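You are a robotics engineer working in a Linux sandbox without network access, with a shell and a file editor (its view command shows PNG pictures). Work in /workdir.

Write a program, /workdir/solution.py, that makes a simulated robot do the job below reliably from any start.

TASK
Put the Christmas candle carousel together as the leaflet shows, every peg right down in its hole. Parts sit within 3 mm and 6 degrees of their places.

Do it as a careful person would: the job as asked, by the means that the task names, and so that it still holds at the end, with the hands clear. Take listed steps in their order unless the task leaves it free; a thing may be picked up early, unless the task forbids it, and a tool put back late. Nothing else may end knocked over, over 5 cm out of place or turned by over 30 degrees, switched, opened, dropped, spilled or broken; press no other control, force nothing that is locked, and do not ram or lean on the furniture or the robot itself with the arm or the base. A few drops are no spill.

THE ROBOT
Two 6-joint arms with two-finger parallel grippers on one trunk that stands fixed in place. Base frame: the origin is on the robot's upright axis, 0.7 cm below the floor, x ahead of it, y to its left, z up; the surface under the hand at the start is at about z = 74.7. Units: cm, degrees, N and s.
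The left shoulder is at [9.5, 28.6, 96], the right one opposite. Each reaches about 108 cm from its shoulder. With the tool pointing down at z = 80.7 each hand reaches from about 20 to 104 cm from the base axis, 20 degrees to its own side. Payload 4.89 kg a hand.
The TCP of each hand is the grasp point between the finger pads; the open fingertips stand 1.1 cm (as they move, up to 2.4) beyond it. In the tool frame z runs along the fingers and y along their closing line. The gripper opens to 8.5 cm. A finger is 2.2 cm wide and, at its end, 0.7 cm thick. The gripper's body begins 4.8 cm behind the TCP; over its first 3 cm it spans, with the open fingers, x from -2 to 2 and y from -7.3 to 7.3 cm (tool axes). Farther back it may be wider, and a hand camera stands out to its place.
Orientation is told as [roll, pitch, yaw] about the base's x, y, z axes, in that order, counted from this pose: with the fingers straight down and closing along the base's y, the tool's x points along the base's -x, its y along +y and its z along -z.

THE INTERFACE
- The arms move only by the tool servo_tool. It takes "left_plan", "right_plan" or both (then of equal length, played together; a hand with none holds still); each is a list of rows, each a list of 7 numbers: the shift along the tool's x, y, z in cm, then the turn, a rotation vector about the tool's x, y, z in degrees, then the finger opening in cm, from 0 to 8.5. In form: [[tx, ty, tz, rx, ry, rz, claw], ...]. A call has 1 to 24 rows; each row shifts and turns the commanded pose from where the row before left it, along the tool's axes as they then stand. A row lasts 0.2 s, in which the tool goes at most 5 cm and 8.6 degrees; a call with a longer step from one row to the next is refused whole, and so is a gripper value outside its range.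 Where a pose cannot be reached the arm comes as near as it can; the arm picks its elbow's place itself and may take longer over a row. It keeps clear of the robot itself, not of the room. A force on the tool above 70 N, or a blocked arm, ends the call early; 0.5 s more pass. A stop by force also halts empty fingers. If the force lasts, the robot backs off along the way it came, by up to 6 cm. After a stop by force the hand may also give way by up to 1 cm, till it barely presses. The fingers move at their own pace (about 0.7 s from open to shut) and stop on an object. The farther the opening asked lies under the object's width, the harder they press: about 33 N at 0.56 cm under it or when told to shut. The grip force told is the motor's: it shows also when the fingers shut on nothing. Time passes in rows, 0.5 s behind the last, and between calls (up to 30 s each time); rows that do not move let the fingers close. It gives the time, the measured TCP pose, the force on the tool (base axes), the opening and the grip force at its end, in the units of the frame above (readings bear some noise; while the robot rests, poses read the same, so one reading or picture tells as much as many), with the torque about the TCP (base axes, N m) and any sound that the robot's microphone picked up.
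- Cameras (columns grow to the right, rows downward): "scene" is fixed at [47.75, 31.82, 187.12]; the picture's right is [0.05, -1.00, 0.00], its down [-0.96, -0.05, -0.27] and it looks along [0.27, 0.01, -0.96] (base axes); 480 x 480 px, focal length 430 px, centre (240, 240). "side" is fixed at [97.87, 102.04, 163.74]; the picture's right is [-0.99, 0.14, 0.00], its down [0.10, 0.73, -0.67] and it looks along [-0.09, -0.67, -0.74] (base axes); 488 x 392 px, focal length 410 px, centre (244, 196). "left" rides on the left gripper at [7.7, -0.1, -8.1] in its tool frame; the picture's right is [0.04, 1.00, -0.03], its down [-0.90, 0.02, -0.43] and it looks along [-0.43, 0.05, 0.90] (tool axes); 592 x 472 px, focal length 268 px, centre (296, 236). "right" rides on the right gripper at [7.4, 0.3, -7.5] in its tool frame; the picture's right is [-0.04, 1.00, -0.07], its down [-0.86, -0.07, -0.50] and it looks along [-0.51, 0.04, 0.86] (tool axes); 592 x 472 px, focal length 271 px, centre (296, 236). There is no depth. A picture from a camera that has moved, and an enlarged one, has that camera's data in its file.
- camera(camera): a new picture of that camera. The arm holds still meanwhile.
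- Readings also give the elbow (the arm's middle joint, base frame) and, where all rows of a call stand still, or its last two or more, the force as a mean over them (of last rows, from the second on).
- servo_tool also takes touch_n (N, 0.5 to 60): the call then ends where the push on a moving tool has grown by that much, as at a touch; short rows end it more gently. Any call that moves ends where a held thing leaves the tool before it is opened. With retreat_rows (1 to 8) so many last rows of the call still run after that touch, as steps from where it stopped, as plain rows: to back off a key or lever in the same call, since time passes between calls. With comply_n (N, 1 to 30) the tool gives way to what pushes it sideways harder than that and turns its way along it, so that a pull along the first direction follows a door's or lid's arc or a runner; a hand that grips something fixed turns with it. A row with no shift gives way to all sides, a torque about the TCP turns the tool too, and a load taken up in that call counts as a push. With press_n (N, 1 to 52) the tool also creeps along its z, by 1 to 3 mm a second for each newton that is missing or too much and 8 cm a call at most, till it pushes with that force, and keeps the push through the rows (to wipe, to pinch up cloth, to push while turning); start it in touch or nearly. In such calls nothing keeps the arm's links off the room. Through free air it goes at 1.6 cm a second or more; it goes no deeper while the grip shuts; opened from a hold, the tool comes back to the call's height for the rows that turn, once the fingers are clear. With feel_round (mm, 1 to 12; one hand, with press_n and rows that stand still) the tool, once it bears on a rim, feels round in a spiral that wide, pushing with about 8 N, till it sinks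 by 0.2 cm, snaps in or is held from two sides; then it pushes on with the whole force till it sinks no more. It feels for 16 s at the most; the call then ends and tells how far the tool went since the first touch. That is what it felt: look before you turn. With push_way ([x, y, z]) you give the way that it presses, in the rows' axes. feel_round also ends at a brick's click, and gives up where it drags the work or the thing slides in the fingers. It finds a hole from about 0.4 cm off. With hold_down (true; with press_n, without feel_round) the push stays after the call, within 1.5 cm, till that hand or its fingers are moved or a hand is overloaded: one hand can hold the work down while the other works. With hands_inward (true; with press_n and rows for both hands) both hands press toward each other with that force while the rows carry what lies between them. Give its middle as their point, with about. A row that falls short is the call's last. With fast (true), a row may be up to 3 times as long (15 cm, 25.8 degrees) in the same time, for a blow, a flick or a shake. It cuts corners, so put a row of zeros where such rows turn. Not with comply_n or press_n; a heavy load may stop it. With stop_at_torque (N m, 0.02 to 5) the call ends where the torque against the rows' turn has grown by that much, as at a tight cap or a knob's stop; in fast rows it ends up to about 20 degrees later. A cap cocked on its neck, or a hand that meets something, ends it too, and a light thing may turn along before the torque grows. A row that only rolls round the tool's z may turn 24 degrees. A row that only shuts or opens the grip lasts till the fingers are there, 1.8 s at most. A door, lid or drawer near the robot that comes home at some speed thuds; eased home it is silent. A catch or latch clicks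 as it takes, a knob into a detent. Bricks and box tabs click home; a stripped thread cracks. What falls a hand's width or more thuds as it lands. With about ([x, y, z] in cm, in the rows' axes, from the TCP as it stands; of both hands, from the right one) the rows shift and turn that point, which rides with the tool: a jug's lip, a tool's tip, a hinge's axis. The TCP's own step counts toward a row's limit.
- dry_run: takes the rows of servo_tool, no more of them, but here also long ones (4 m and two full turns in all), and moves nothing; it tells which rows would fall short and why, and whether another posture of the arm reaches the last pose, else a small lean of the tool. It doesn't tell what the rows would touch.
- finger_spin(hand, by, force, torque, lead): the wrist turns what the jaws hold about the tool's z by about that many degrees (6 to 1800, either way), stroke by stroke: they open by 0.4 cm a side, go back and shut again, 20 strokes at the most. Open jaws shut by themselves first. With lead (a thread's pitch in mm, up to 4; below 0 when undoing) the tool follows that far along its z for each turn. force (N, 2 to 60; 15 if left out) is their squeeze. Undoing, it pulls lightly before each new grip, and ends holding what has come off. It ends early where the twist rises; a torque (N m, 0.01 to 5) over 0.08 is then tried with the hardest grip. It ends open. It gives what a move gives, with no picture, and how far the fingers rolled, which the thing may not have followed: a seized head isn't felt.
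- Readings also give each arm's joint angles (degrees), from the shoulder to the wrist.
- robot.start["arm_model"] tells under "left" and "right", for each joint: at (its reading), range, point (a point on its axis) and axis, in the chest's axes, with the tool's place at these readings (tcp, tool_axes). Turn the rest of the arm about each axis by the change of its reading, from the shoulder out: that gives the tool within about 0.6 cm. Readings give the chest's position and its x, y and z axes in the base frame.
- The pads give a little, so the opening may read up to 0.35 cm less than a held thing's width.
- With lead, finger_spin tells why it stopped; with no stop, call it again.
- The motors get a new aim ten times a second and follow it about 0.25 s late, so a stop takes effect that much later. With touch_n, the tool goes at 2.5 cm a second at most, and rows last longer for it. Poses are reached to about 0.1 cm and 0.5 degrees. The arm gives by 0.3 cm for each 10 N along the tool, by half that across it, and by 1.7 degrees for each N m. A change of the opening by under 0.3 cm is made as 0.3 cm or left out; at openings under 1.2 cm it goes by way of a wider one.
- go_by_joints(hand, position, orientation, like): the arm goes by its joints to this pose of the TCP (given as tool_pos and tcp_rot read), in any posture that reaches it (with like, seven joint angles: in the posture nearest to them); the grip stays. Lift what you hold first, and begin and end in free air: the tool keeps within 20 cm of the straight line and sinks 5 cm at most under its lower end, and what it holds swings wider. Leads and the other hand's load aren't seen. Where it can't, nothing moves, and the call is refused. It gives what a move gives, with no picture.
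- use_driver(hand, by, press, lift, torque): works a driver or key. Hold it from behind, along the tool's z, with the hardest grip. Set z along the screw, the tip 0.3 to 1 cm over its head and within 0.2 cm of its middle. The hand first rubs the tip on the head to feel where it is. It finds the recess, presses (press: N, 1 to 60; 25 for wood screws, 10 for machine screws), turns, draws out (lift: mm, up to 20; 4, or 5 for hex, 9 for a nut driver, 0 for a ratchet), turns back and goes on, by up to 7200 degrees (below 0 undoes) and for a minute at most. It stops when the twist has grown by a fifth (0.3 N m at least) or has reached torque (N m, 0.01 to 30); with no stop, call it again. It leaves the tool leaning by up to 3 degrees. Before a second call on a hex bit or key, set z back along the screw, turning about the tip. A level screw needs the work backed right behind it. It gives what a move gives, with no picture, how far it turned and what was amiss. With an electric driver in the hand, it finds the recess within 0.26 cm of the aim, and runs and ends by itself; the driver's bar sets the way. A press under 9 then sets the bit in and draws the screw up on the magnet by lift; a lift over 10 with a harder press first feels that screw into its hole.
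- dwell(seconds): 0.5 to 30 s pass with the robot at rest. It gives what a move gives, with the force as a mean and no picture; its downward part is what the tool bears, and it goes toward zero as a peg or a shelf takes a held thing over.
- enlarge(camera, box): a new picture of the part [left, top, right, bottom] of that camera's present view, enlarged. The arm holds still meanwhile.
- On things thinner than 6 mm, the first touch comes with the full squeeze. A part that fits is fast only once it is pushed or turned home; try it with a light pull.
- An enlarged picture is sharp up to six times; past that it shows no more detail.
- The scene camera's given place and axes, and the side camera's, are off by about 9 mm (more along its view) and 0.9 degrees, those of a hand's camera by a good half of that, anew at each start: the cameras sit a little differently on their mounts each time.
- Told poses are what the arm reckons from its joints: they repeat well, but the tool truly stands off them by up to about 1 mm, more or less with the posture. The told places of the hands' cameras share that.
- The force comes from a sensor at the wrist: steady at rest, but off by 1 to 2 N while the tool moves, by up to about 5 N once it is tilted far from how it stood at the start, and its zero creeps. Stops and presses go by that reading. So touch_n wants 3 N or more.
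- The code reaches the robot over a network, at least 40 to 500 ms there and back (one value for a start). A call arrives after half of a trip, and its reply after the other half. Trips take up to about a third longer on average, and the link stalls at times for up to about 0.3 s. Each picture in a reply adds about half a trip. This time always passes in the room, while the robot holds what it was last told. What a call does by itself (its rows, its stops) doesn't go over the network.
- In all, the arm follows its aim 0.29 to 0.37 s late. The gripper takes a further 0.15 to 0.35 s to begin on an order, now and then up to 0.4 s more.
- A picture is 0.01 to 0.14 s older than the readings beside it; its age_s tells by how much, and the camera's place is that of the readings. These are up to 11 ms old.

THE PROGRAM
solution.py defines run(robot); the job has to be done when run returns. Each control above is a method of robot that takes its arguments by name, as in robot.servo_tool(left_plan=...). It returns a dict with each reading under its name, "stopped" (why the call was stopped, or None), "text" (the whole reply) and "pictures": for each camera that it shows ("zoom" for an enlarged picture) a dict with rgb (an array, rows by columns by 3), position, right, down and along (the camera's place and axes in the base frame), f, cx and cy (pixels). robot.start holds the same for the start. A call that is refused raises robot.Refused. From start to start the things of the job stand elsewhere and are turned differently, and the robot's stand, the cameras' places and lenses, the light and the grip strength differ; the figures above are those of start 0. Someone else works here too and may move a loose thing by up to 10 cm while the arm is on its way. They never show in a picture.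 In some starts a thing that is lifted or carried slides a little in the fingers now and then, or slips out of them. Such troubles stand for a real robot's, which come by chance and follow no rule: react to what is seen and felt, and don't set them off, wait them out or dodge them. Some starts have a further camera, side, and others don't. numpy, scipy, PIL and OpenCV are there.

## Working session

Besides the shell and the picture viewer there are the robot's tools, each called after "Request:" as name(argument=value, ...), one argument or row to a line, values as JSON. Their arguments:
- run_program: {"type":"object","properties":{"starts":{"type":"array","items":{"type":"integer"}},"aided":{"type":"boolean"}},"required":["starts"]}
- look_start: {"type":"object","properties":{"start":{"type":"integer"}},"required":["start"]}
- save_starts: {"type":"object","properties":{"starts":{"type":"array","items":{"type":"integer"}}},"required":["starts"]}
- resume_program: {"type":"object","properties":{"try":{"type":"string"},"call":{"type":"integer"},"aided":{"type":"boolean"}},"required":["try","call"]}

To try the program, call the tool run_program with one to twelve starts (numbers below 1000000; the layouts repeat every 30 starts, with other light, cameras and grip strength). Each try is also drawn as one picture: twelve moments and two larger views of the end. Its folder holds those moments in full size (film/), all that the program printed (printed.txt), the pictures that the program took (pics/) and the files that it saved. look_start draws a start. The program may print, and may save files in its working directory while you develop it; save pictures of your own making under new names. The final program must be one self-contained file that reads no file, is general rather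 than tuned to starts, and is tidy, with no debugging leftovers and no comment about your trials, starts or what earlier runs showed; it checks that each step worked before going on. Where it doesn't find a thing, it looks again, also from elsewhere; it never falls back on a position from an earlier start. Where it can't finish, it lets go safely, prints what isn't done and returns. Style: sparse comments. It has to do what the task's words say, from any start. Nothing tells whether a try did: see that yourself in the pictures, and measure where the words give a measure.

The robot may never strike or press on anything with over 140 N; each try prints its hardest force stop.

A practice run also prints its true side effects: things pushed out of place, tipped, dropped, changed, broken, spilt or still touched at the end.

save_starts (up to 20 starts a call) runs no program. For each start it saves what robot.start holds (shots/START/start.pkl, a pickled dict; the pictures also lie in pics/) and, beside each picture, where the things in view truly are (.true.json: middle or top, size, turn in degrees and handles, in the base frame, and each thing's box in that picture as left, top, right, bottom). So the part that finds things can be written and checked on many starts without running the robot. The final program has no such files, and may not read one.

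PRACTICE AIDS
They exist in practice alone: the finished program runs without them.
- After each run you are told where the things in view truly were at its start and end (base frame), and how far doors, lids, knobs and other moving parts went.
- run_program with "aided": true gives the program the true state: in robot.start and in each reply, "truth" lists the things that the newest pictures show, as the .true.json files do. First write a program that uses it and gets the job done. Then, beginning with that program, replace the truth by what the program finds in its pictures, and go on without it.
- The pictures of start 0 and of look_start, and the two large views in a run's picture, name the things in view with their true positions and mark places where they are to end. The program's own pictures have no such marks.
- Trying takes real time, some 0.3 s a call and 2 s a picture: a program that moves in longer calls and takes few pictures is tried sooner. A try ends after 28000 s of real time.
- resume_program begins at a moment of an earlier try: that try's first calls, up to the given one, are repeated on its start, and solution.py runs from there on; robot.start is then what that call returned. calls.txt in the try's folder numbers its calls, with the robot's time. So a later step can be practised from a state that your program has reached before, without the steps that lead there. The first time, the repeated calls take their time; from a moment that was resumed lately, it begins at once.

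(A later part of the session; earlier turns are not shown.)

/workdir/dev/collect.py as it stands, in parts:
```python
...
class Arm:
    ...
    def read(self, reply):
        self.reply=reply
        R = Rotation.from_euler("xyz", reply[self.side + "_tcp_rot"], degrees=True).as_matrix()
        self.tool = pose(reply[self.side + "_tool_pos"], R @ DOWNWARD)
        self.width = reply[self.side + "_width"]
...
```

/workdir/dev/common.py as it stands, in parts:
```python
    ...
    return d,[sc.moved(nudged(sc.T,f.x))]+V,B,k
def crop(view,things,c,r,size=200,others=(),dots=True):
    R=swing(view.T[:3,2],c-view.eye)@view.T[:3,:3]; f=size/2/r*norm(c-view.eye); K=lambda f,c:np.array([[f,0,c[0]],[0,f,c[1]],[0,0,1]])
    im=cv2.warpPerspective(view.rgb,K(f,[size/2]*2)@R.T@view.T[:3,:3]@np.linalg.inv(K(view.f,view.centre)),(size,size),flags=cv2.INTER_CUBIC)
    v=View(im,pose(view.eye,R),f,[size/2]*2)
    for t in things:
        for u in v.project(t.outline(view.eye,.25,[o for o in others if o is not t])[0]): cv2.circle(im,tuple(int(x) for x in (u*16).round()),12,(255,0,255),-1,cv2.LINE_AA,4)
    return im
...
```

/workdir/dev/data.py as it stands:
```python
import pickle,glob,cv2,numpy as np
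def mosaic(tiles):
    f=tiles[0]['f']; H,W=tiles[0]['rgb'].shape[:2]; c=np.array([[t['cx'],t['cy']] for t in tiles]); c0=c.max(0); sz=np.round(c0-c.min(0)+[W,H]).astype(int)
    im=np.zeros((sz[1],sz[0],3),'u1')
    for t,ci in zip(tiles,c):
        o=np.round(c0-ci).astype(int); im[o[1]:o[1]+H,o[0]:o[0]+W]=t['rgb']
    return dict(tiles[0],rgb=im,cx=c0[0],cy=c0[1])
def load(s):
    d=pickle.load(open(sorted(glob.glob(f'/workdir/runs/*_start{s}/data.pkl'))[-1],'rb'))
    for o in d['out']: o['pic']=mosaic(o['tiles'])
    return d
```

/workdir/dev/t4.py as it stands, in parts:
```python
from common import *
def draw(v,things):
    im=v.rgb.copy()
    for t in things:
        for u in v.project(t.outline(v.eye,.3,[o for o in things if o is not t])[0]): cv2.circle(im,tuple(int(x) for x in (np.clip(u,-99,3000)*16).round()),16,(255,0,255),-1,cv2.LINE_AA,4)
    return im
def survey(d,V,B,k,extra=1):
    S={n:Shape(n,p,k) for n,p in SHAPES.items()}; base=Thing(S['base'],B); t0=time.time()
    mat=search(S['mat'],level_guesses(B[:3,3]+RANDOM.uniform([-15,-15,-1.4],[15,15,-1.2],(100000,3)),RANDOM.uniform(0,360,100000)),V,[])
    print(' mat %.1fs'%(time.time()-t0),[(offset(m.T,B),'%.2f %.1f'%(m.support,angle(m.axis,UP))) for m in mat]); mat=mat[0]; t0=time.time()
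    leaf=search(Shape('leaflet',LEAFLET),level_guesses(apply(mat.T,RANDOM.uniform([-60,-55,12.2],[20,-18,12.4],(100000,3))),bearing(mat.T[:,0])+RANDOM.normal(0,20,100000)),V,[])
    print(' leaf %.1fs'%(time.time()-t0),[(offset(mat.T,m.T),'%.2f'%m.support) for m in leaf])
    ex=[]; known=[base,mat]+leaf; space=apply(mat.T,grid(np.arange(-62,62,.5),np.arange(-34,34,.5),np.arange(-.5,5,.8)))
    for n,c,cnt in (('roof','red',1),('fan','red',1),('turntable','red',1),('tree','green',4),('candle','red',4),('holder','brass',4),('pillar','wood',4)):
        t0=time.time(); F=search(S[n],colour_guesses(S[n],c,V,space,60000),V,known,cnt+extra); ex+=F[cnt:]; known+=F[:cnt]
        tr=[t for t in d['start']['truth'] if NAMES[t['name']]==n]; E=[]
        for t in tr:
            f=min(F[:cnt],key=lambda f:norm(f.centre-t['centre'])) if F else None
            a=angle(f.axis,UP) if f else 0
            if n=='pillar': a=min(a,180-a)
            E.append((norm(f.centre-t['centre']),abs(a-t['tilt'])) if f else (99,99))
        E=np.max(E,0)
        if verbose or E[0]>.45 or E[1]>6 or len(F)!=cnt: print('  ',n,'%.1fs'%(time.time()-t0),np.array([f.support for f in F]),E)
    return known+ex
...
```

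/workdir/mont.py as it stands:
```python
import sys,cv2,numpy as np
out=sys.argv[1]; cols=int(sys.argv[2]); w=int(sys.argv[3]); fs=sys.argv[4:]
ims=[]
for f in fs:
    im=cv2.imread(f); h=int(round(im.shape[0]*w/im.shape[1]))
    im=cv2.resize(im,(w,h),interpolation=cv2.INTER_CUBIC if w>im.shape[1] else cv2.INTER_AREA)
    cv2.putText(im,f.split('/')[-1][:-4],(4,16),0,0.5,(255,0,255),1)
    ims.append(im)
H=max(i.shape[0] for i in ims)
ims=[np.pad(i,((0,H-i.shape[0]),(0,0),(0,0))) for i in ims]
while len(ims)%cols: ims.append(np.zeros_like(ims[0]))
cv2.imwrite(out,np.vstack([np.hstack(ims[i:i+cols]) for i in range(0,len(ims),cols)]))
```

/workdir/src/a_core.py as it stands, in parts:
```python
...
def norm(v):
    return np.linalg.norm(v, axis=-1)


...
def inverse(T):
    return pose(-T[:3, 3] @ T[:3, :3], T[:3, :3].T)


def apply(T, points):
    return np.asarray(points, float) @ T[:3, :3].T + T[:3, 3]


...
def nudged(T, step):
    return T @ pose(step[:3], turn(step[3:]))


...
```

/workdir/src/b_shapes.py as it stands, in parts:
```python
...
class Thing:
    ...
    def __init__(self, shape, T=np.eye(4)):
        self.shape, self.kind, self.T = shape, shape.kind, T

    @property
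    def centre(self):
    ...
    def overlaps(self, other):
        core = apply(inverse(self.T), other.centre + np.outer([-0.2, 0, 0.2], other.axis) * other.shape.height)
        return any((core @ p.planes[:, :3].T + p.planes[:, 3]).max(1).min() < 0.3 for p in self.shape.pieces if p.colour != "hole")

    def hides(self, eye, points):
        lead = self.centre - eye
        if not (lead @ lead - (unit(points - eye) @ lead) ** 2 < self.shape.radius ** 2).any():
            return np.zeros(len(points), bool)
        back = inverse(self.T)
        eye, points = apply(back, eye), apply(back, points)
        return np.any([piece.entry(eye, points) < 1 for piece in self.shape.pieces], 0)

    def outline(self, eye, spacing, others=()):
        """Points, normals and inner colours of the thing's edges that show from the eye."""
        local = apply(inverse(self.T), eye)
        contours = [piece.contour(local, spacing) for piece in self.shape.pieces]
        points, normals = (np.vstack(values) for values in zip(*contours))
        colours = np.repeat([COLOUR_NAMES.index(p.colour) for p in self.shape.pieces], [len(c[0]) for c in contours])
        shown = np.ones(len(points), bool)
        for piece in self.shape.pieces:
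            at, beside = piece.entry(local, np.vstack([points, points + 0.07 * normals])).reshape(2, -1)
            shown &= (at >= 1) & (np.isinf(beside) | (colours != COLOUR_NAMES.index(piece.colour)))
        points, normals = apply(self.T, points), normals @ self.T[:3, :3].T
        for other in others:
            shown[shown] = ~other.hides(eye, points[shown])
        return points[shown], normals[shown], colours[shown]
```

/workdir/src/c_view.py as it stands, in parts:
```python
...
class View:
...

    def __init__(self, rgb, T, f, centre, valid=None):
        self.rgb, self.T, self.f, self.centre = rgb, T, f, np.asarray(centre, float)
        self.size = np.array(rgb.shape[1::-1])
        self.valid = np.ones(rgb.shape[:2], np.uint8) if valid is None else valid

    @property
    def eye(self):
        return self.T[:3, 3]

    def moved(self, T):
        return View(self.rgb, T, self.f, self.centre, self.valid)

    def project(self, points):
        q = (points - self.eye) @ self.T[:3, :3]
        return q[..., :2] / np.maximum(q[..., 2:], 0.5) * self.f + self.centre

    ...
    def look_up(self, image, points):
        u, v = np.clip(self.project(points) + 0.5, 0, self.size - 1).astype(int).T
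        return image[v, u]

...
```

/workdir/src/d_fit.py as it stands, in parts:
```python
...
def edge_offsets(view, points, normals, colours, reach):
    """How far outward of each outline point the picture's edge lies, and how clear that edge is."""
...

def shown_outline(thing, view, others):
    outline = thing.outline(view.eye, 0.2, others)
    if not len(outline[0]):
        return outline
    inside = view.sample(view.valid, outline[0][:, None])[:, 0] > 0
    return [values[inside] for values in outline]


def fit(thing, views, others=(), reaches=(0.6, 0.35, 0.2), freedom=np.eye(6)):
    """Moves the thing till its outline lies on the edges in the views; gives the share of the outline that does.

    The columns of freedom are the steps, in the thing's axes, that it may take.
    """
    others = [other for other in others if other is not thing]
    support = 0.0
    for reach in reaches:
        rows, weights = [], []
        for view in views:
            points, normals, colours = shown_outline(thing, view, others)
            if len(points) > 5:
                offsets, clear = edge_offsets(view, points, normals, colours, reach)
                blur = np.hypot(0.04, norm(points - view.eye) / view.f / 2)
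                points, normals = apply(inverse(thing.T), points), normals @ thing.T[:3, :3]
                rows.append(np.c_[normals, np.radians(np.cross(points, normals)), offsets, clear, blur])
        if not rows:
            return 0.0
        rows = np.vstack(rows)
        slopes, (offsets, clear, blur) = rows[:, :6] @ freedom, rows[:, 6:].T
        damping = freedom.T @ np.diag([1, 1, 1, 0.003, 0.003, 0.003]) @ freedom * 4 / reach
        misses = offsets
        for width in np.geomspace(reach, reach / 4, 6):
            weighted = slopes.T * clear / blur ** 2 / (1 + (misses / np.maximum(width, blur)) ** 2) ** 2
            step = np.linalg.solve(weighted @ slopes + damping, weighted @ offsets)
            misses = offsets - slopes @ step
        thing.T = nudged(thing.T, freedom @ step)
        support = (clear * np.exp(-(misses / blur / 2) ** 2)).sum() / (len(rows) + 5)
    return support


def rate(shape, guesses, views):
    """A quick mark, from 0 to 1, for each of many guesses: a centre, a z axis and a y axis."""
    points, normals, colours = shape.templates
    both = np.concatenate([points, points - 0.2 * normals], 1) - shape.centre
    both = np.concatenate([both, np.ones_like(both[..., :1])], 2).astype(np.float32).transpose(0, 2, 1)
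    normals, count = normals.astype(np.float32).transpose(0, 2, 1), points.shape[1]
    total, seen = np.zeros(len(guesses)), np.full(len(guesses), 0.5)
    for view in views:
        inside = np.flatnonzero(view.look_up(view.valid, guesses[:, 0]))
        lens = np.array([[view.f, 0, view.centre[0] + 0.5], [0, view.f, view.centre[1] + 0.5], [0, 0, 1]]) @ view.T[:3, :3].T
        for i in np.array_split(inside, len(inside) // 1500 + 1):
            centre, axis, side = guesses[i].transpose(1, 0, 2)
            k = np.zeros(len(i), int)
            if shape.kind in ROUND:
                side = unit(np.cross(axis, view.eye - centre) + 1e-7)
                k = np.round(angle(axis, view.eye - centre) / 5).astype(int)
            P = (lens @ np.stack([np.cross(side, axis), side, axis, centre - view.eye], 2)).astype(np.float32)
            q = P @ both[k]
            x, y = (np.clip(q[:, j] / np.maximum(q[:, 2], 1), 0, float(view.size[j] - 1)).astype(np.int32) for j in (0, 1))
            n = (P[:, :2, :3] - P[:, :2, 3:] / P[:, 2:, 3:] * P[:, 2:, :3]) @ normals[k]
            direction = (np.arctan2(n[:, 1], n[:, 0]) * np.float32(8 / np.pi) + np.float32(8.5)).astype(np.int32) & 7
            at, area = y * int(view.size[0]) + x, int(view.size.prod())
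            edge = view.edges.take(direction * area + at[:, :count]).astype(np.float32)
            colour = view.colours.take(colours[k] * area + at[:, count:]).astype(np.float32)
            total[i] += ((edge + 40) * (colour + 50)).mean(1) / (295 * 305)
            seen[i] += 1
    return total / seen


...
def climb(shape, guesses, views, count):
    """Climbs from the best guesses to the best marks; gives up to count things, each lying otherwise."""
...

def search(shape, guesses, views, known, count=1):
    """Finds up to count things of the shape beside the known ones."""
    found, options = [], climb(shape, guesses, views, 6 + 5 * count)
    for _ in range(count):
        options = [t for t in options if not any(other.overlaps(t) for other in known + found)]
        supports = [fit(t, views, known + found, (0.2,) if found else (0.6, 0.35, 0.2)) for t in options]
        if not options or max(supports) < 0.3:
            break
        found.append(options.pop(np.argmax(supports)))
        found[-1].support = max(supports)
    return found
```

View /workdir/v/a.png

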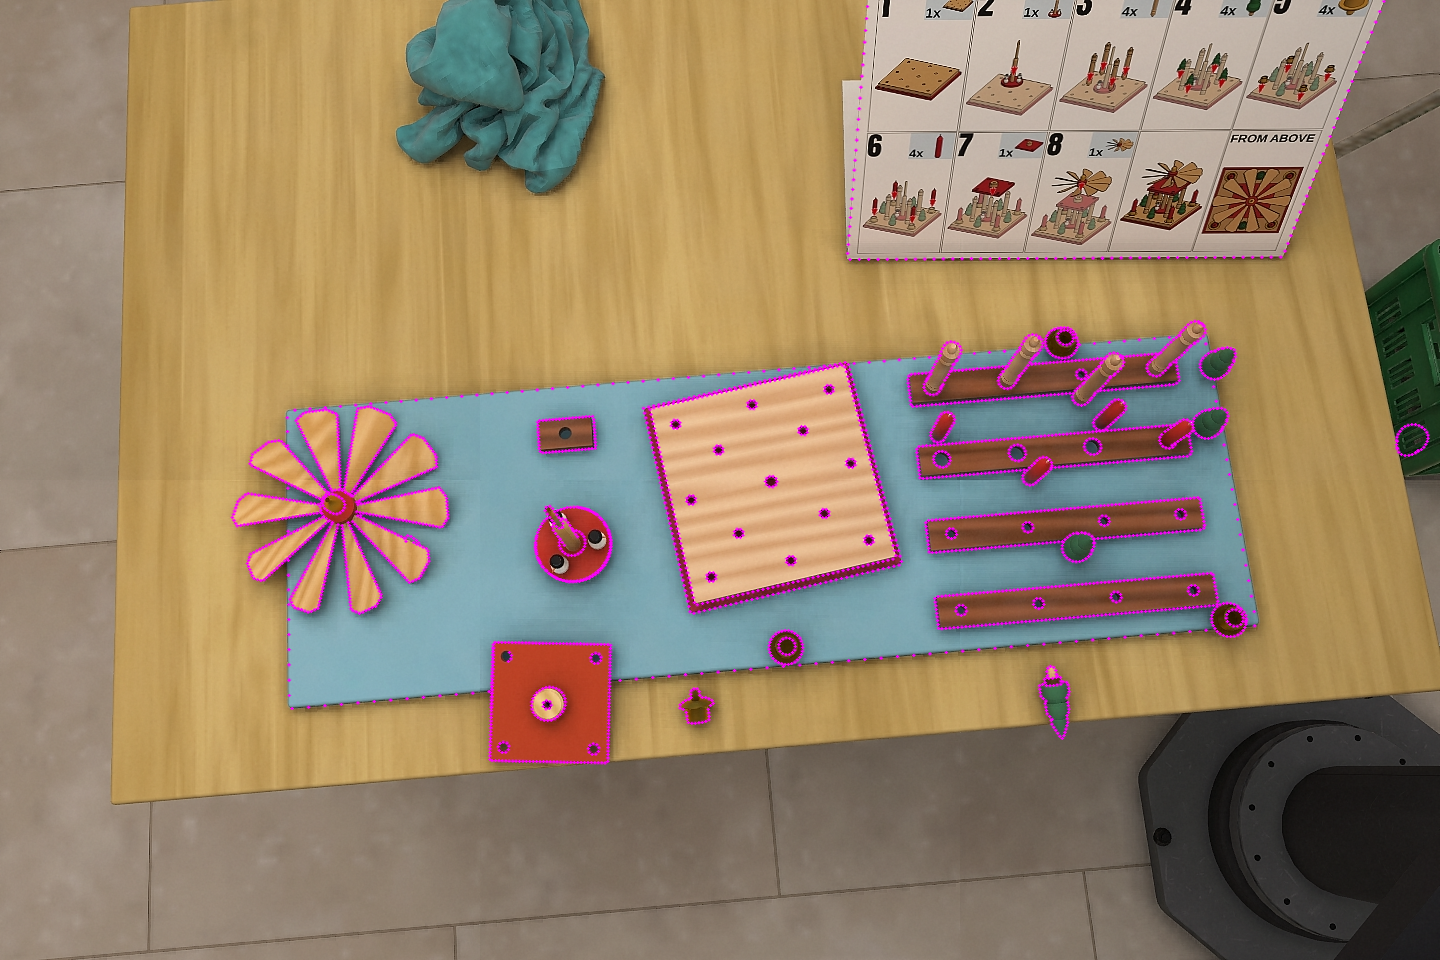

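```bash
cd /workdir && python3 - <<'E'
s=open('src/d_fit.py').read()
a=s.index('def shown_outline'); b=s.index('def rate')
s=s[:a]+'''def fit(thing, views, others=(), reaches=(0.6, 0.35, 0.2), freedom=np.eye(6)):
    """Moves the thing till its outline lies on the views' edges, by steps along the columns of freedom.

    Notes on the thing how many outlines' worth of it show, and the share of that which edges support.
    """
    others = [other for other in others if other is not thing]
    damping = freedom.T @ np.diag([4, 4, 4, 0.012, 0.012, 0.012]) @ freedom
    for reach in reaches:
        rows = [np.zeros((0, 10))]
        for view in views:
            points, normals, colours = thing.outline(view.eye, 0.2)
            shown = view.look_up(view.valid, points) > 0
            for other in others:
                shown[shown] = ~other.hides(view.eye, points[shown])
            if shown.sum() > 4:
                points, normals = points[shown], normals[shown]
                offsets, clear = edge_offsets(view, points, normals, colours[shown], reach)
                blur = np.hypot(view.doubt, norm(points - view.eye) / view.f / 2)
                points, normals = apply(inverse(thing.T), points), normals @ thing.T[:3, :3]
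                rows.append(np.c_[normals, np.radians(np.cross(points, normals)), offsets, clear, blur, 0 * blur + 1 / len(shown)])
        rows = np.vstack(rows)
        slopes, (offsets, clear, blur, share) = rows[:, :6] @ freedom, rows[:, 6:].T
        misses = offsets
        for width in np.geomspace(reach, reach / 4, 6):
            weighted = slopes.T * clear / blur ** 2 / (1 + (misses / np.maximum(width, blur)) ** 2) ** 2
            step = np.linalg.solve(weighted @ slopes + damping / reach, weighted @ offsets)
            misses = offsets - slopes @ step
        thing.T = nudged(thing.T, freedom @ step)
    thing.shown = share.sum()
    thing.support = (share * clear * np.exp(-(misses / blur / 2) ** 2)).sum() / (thing.shown + 1e-3)
    return thing.support * thing.shown / (thing.shown + 0.7)


'''+s[b:]
a=s.index('def search')
s=s[:a]+'''def search(shape, guesses, views, known, floor, count=1):
    """Finds up to count things of the shape that lie on or near the floor, beside the known ones."""
    def possible(thing, play):
        return -play < thing.points[:, 2].min() - floor < 3.5 + play and not any(t.overlaps(thing) for t in known + found)

    found, options = [], climb(shape, guesses, views, 6 + 5 * count)
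    for _ in range(count):
        options = [t for t in options if possible(t, 2)]
        marks = [fit(t, views, known + found, (0.2,) if found else (0.6, 0.35, 0.2)) * possible(t, 0.7) for t in options]
        if not options or max(marks) < 0.3:
            break
        found.append(options.pop(np.argmax(marks)))
    return found


'''
open('src/d_fit.py','w').write(s)
s=open('src/c_view.py').read()
s=s.replace("valid=None):","valid, doubt=0.04):").replace("        self.valid = np.ones(rgb.shape[:2], np.uint8) if valid is None else valid\n","        self.valid, self.doubt = valid, doubt\n").replace("self.centre, self.valid)","self.centre, self.valid, self.doubt)")
open('src/c_view.py','w').write(s)
s=open('src/b_shapes.py').read()
s=s.replace("def outline(self, eye, spacing, others=()):","def outline(self, eye, spacing):").replace('''        points, normals = apply(self.T, points), normals @ self.T[:3, :3].T
        for other in others:
            shown[shown] = ~other.hides(eye, points[shown])
        return points[shown], normals[shown], colours[shown]''','''        return apply(self.T, points[shown]), normals[shown] @ self.T[:3, :3].T, colours[shown]''').replace("shape.kind, T\n","shape.kind, T\n        self.shown = self.support = 0.0\n")
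open('src/b_shapes.py','w').write(s)
s=open('dev/common.py').read()
s=s.replace("def crop(",'''def vis(t,eye,others,sp=.25):
    X=t.outline(eye,sp)[0]
    for o in others:
        if o is not t: X=X[~o.hides(eye,X)]
    return X
def draw(v,things):
    im=v.rgb.copy()
    for t in things:
        for u in v.project(vis(t,v.eye,things,.4)): cv2.circle(im,tuple(int(x) for x in (np.clip(u,-99,3000)*16).round()),12,(255,0,255),-1,cv2.LINE_AA,4)
    return im
def crop(''').replace("t.outline(view.eye,.25,[o for o in others if o is not t])[0]","vis(t,view.eye,others)")
open('dev/common.py','w').write(s)
s=open('dev/t4.py').read()
s=s[:s.index('def draw')]+s[s.index('def survey'):]
s=s.replace(",V,[])",",V,[],B[2,3]-3.6)").replace("V,known,cnt+extra","V,known,mat.T[2,3]-1.15*k,cnt+extra").replace("f.support for f","f.support*f.shown/(f.shown+.7) for f")
s=s.replace("for m in mat]);","for m in mat],end='');")
open('dev/t4.py','w').write(s)
E
python3 dev/t4.py
```

```text
60
 mat 2.9s [(array([-1.12, -2.56,  1.99, -0.06, -0.01, 98.36]), '0.64 0.0')] leaf 0.6s [(array([-31.59, -22.78,  -1.15,  -0.11,   0.07,  -4.71]), '0.86')]
   pillar 1.8s [0.7  0.7  0.7  0.67 0.32] [0.1  0.23]
61
 mat 3.2s [(array([  -0.01,   -3.92,    1.85,   -0.32,   -0.08, -179.99]), '0.57 0.2')] leaf 0.7s [(array([-31.44, -18.77,  -1.09,   0.01,   0.23,   0.55]), '0.88')]
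   fan 1.3s [0.67 0.36] [0.15 0.21]
   tree 2.1s [0.76 0.73 0.72 0.58 0.32] [0.11 0.3 ]
   pillar 1.8s [0.7  0.68 0.68 0.68 0.31] [0.13 0.15]
62
 mat 2.7s [(array([ 0.89,  9.17,  1.91, -0.08, -0.03, -2.49]), '0.56 0.1')] leaf 0.7s [(array([-36.68, -21.18,  -1.07,   0.04,   0.12,   3.82]), '0.78')]
   pillar 2.0s [0.72 0.68 0.66 0.65 0.38] [0.57 0.27]
63
 mat 3.0s [(array([ 1.32, -3.9 ,  1.89, -0.04, -0.02, 92.24]), '0.66 0.1')] leaf 0.7s [(array([-29.13, -19.36,  -1.1 ,  -0.13,   0.07,   7.04]), '0.80')]
   roof 1.1s [0.76 0.31] [0.13 0.52]
   pillar 2.0s [0.72 0.73 0.72 0.72 0.44] [0.15 0.24]
68
 mat 3.1s [(array([-0.02, -3.69,  1.72,  0.17,  0.19, 90.01]), '0.57 0.1')] leaf 0.8s [(array([-24.56, -21.77,  -1.04,   0.05,   0.25,   8.43]), '0.76')]
   pillar 2.0s [0.71 0.7  0.7  0.67 0.33] [0.3  0.27]
69
 mat 3.1s [(array([   2.96,  -11.91,    1.73,   -0.41,    0.02, -169.49]), '0.52 0.3')] leaf 0.8s [(array([-38.73, -18.07,  -0.96,  -0.07,   0.43,   7.18]), '0.87')]
   fan 1.4s [0.54 0.32] [0.16 0.22]
   candle 0.9s [0.58 0.56 0.53 0.49 0.36] [0.51 0.85]
   pillar 1.9s [0.7  0.65 0.64 0.62 0.4 ] [0.11 0.15]
70
 mat 2.8s [(array([ -1.16, -16.29,   1.61,   3.92,  -3.36,  81.38]), '0.61 0.1')] leaf 0.8s [(array([-35.77, -21.7 ,  -1.1 ,  -0.14,  -0.02,   1.38]), '0.93')]
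   roof 1.0s [0.67 0.3 ] [0.05 0.55]
   candle 0.9s [0.66 0.61 0.55 0.55 0.42] [0.36 1.33]
   pillar 1.8s [0.7  0.68 0.68 0.67 0.41] [0.1  0.29]
73
 mat 3.0s [(array([-0.04, -3.95,  1.82,  0.05,  0.21, 89.96]), '0.65 0.2')] leaf 0.8s [(array([-29.36, -23.57,  -1.13,   0.02,   0.24,  15.73]), '0.87')]
   fan 1.4s [0.62 0.36] [0.18 0.34]
   turntable 1.1s [0.66 0.32] [0.13 0.16]
   pillar 2.0s [0.74 0.74 0.72 0.62 0.41] [0.08 0.18]
74
 mat 3.0s [(array([ 0.82, -1.32,  1.79, -0.06,  0.18, 10.27]), '0.58 0.1')] leaf 0.7s [(array([-24.84, -16.06,  -1.06,  -0.01,   0.26,   2.71]), '0.82')]
   roof 1.0s [0.6  0.36] [0.18 1.5 ]
   candle 0.9s [0.58 0.56 0.42 0.34] [6.63 3.43]
   pillar 2.2s [0.69 0.68 0.66 0.63 0.46] [0.16 0.51]
75
 mat 3.1s [(array([  0.34,  -1.52,   1.84,  -0.13,   0.09, -96.74]), '0.67 0.2')] leaf 0.7s [(array([-29.68, -22.05,  -1.16,  -0.09,   0.33,  -3.59]), '0.89')]
   roof 0.8s [0.66 0.31] [0.14 0.94]
   fan 1.1s [0.7  0.36] [0.15 0.12]
   candle 0.9s [0.7  0.69 0.67 0.56 0.33] [0.35 1.6 ]
   pillar 2.0s [0.74 0.7  0.73 0.65 0.39] [0.39 0.24]
76
 mat 3.3s [(array([ 1.68, -1.71,  1.92,  0.  , -0.03, -8.08]), '0.58 0.1')] leaf 0.8s [(array([-35.7 , -18.8 ,  -0.99,   0.1 ,   0.15,  -3.82]), '0.83')]
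   fan 1.3s [0.62 0.32] [0.15 0.1 ]
   pillar 2.3s [0.65 0.66 0.65 0.4  0.36] [0.17 0.25]
80
 mat 3.3s [(array([ 2.26, -5.02,  1.85,  0.18,  0.11, 87.54]), '0.57 0.2')] leaf 0.8s [(array([-27.41, -23.49,  -1.18,  -0.1 ,   0.02,  -6.91]), '0.86')]
   roof 1.3s [0.73 0.32] [0.11 0.7 ]
   tree 1.9s [0.78 0.77 0.76 0.76 0.37] [0.15 0.69]
   holder 1.9s [0.72 0.7  0.67 0.64] [  0.18 174.03]
   pillar 2.4s [0.71 0.69 0.69 0.54 0.37] [0.13 0.12]
82
 mat 3.3s [(array([ -2.27,  -3.18,   2.04,  -0.03,  -0.11, -92.62]), '0.57 0.1')] leaf 0.8s [(array([-31.92, -24.7 ,  -1.08,   0.12,  -0.02,  13.15]), '0.82')]
   candle 1.0s [0.6  0.58 0.56 0.51 0.35] [0.34 2.62]
   pillar 2.4s [0.69 0.68 0.68 0.66 0.37] [0.1  0.25]
84
 mat 3.6s [(array([  2.99, -14.3 ,   1.78,   5.36,  -0.57,  15.07]), '0.65 0.3')] leaf 1.0s [(array([-34.81, -23.85,  -1.05,   0.14,   0.24,   5.16]), '0.90')]
   roof 1.0s [0.63 0.31] [0.15 0.68]
   pillar 2.0s [0.73 0.72 0.75 0.67 0.39] [0.15 0.19]
87
 mat 3.9s [(array([ -0.04,  -3.98,   2.02,   0.03,  -0.02, -90.  ]), '0.58 0.1')] leaf 0.9s [(array([-19.56, -24.88,  -1.19,  -0.11,   0.19, -17.33]), '0.87')]
   roof 1.2s [0.7  0.42] [0.1 0.5]
   turntable 1.4s [0.56] [0.58 0.18]
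   candle 1.2s [0.64 0.62 0.63 0.59] [  0.56 179.26]
   pillar 2.2s [0.74 0.74 0.74 0.72 0.48] [0.15 0.26]
```

```bash
cd /workdir && for s in 74 76 80 87; do python3 dev/t4.py $s >/dev/null; python3 -c "
import cv2; im=cv2.imread('v/a.png'); cv2.imwrite('v/s$s.png',im[230:830,560:1400])"; done; python3 mont.py v/a.png 2 840 v/s74.png v/s76.png v/s80.png v/s87.png
```

```text
(no output)
```

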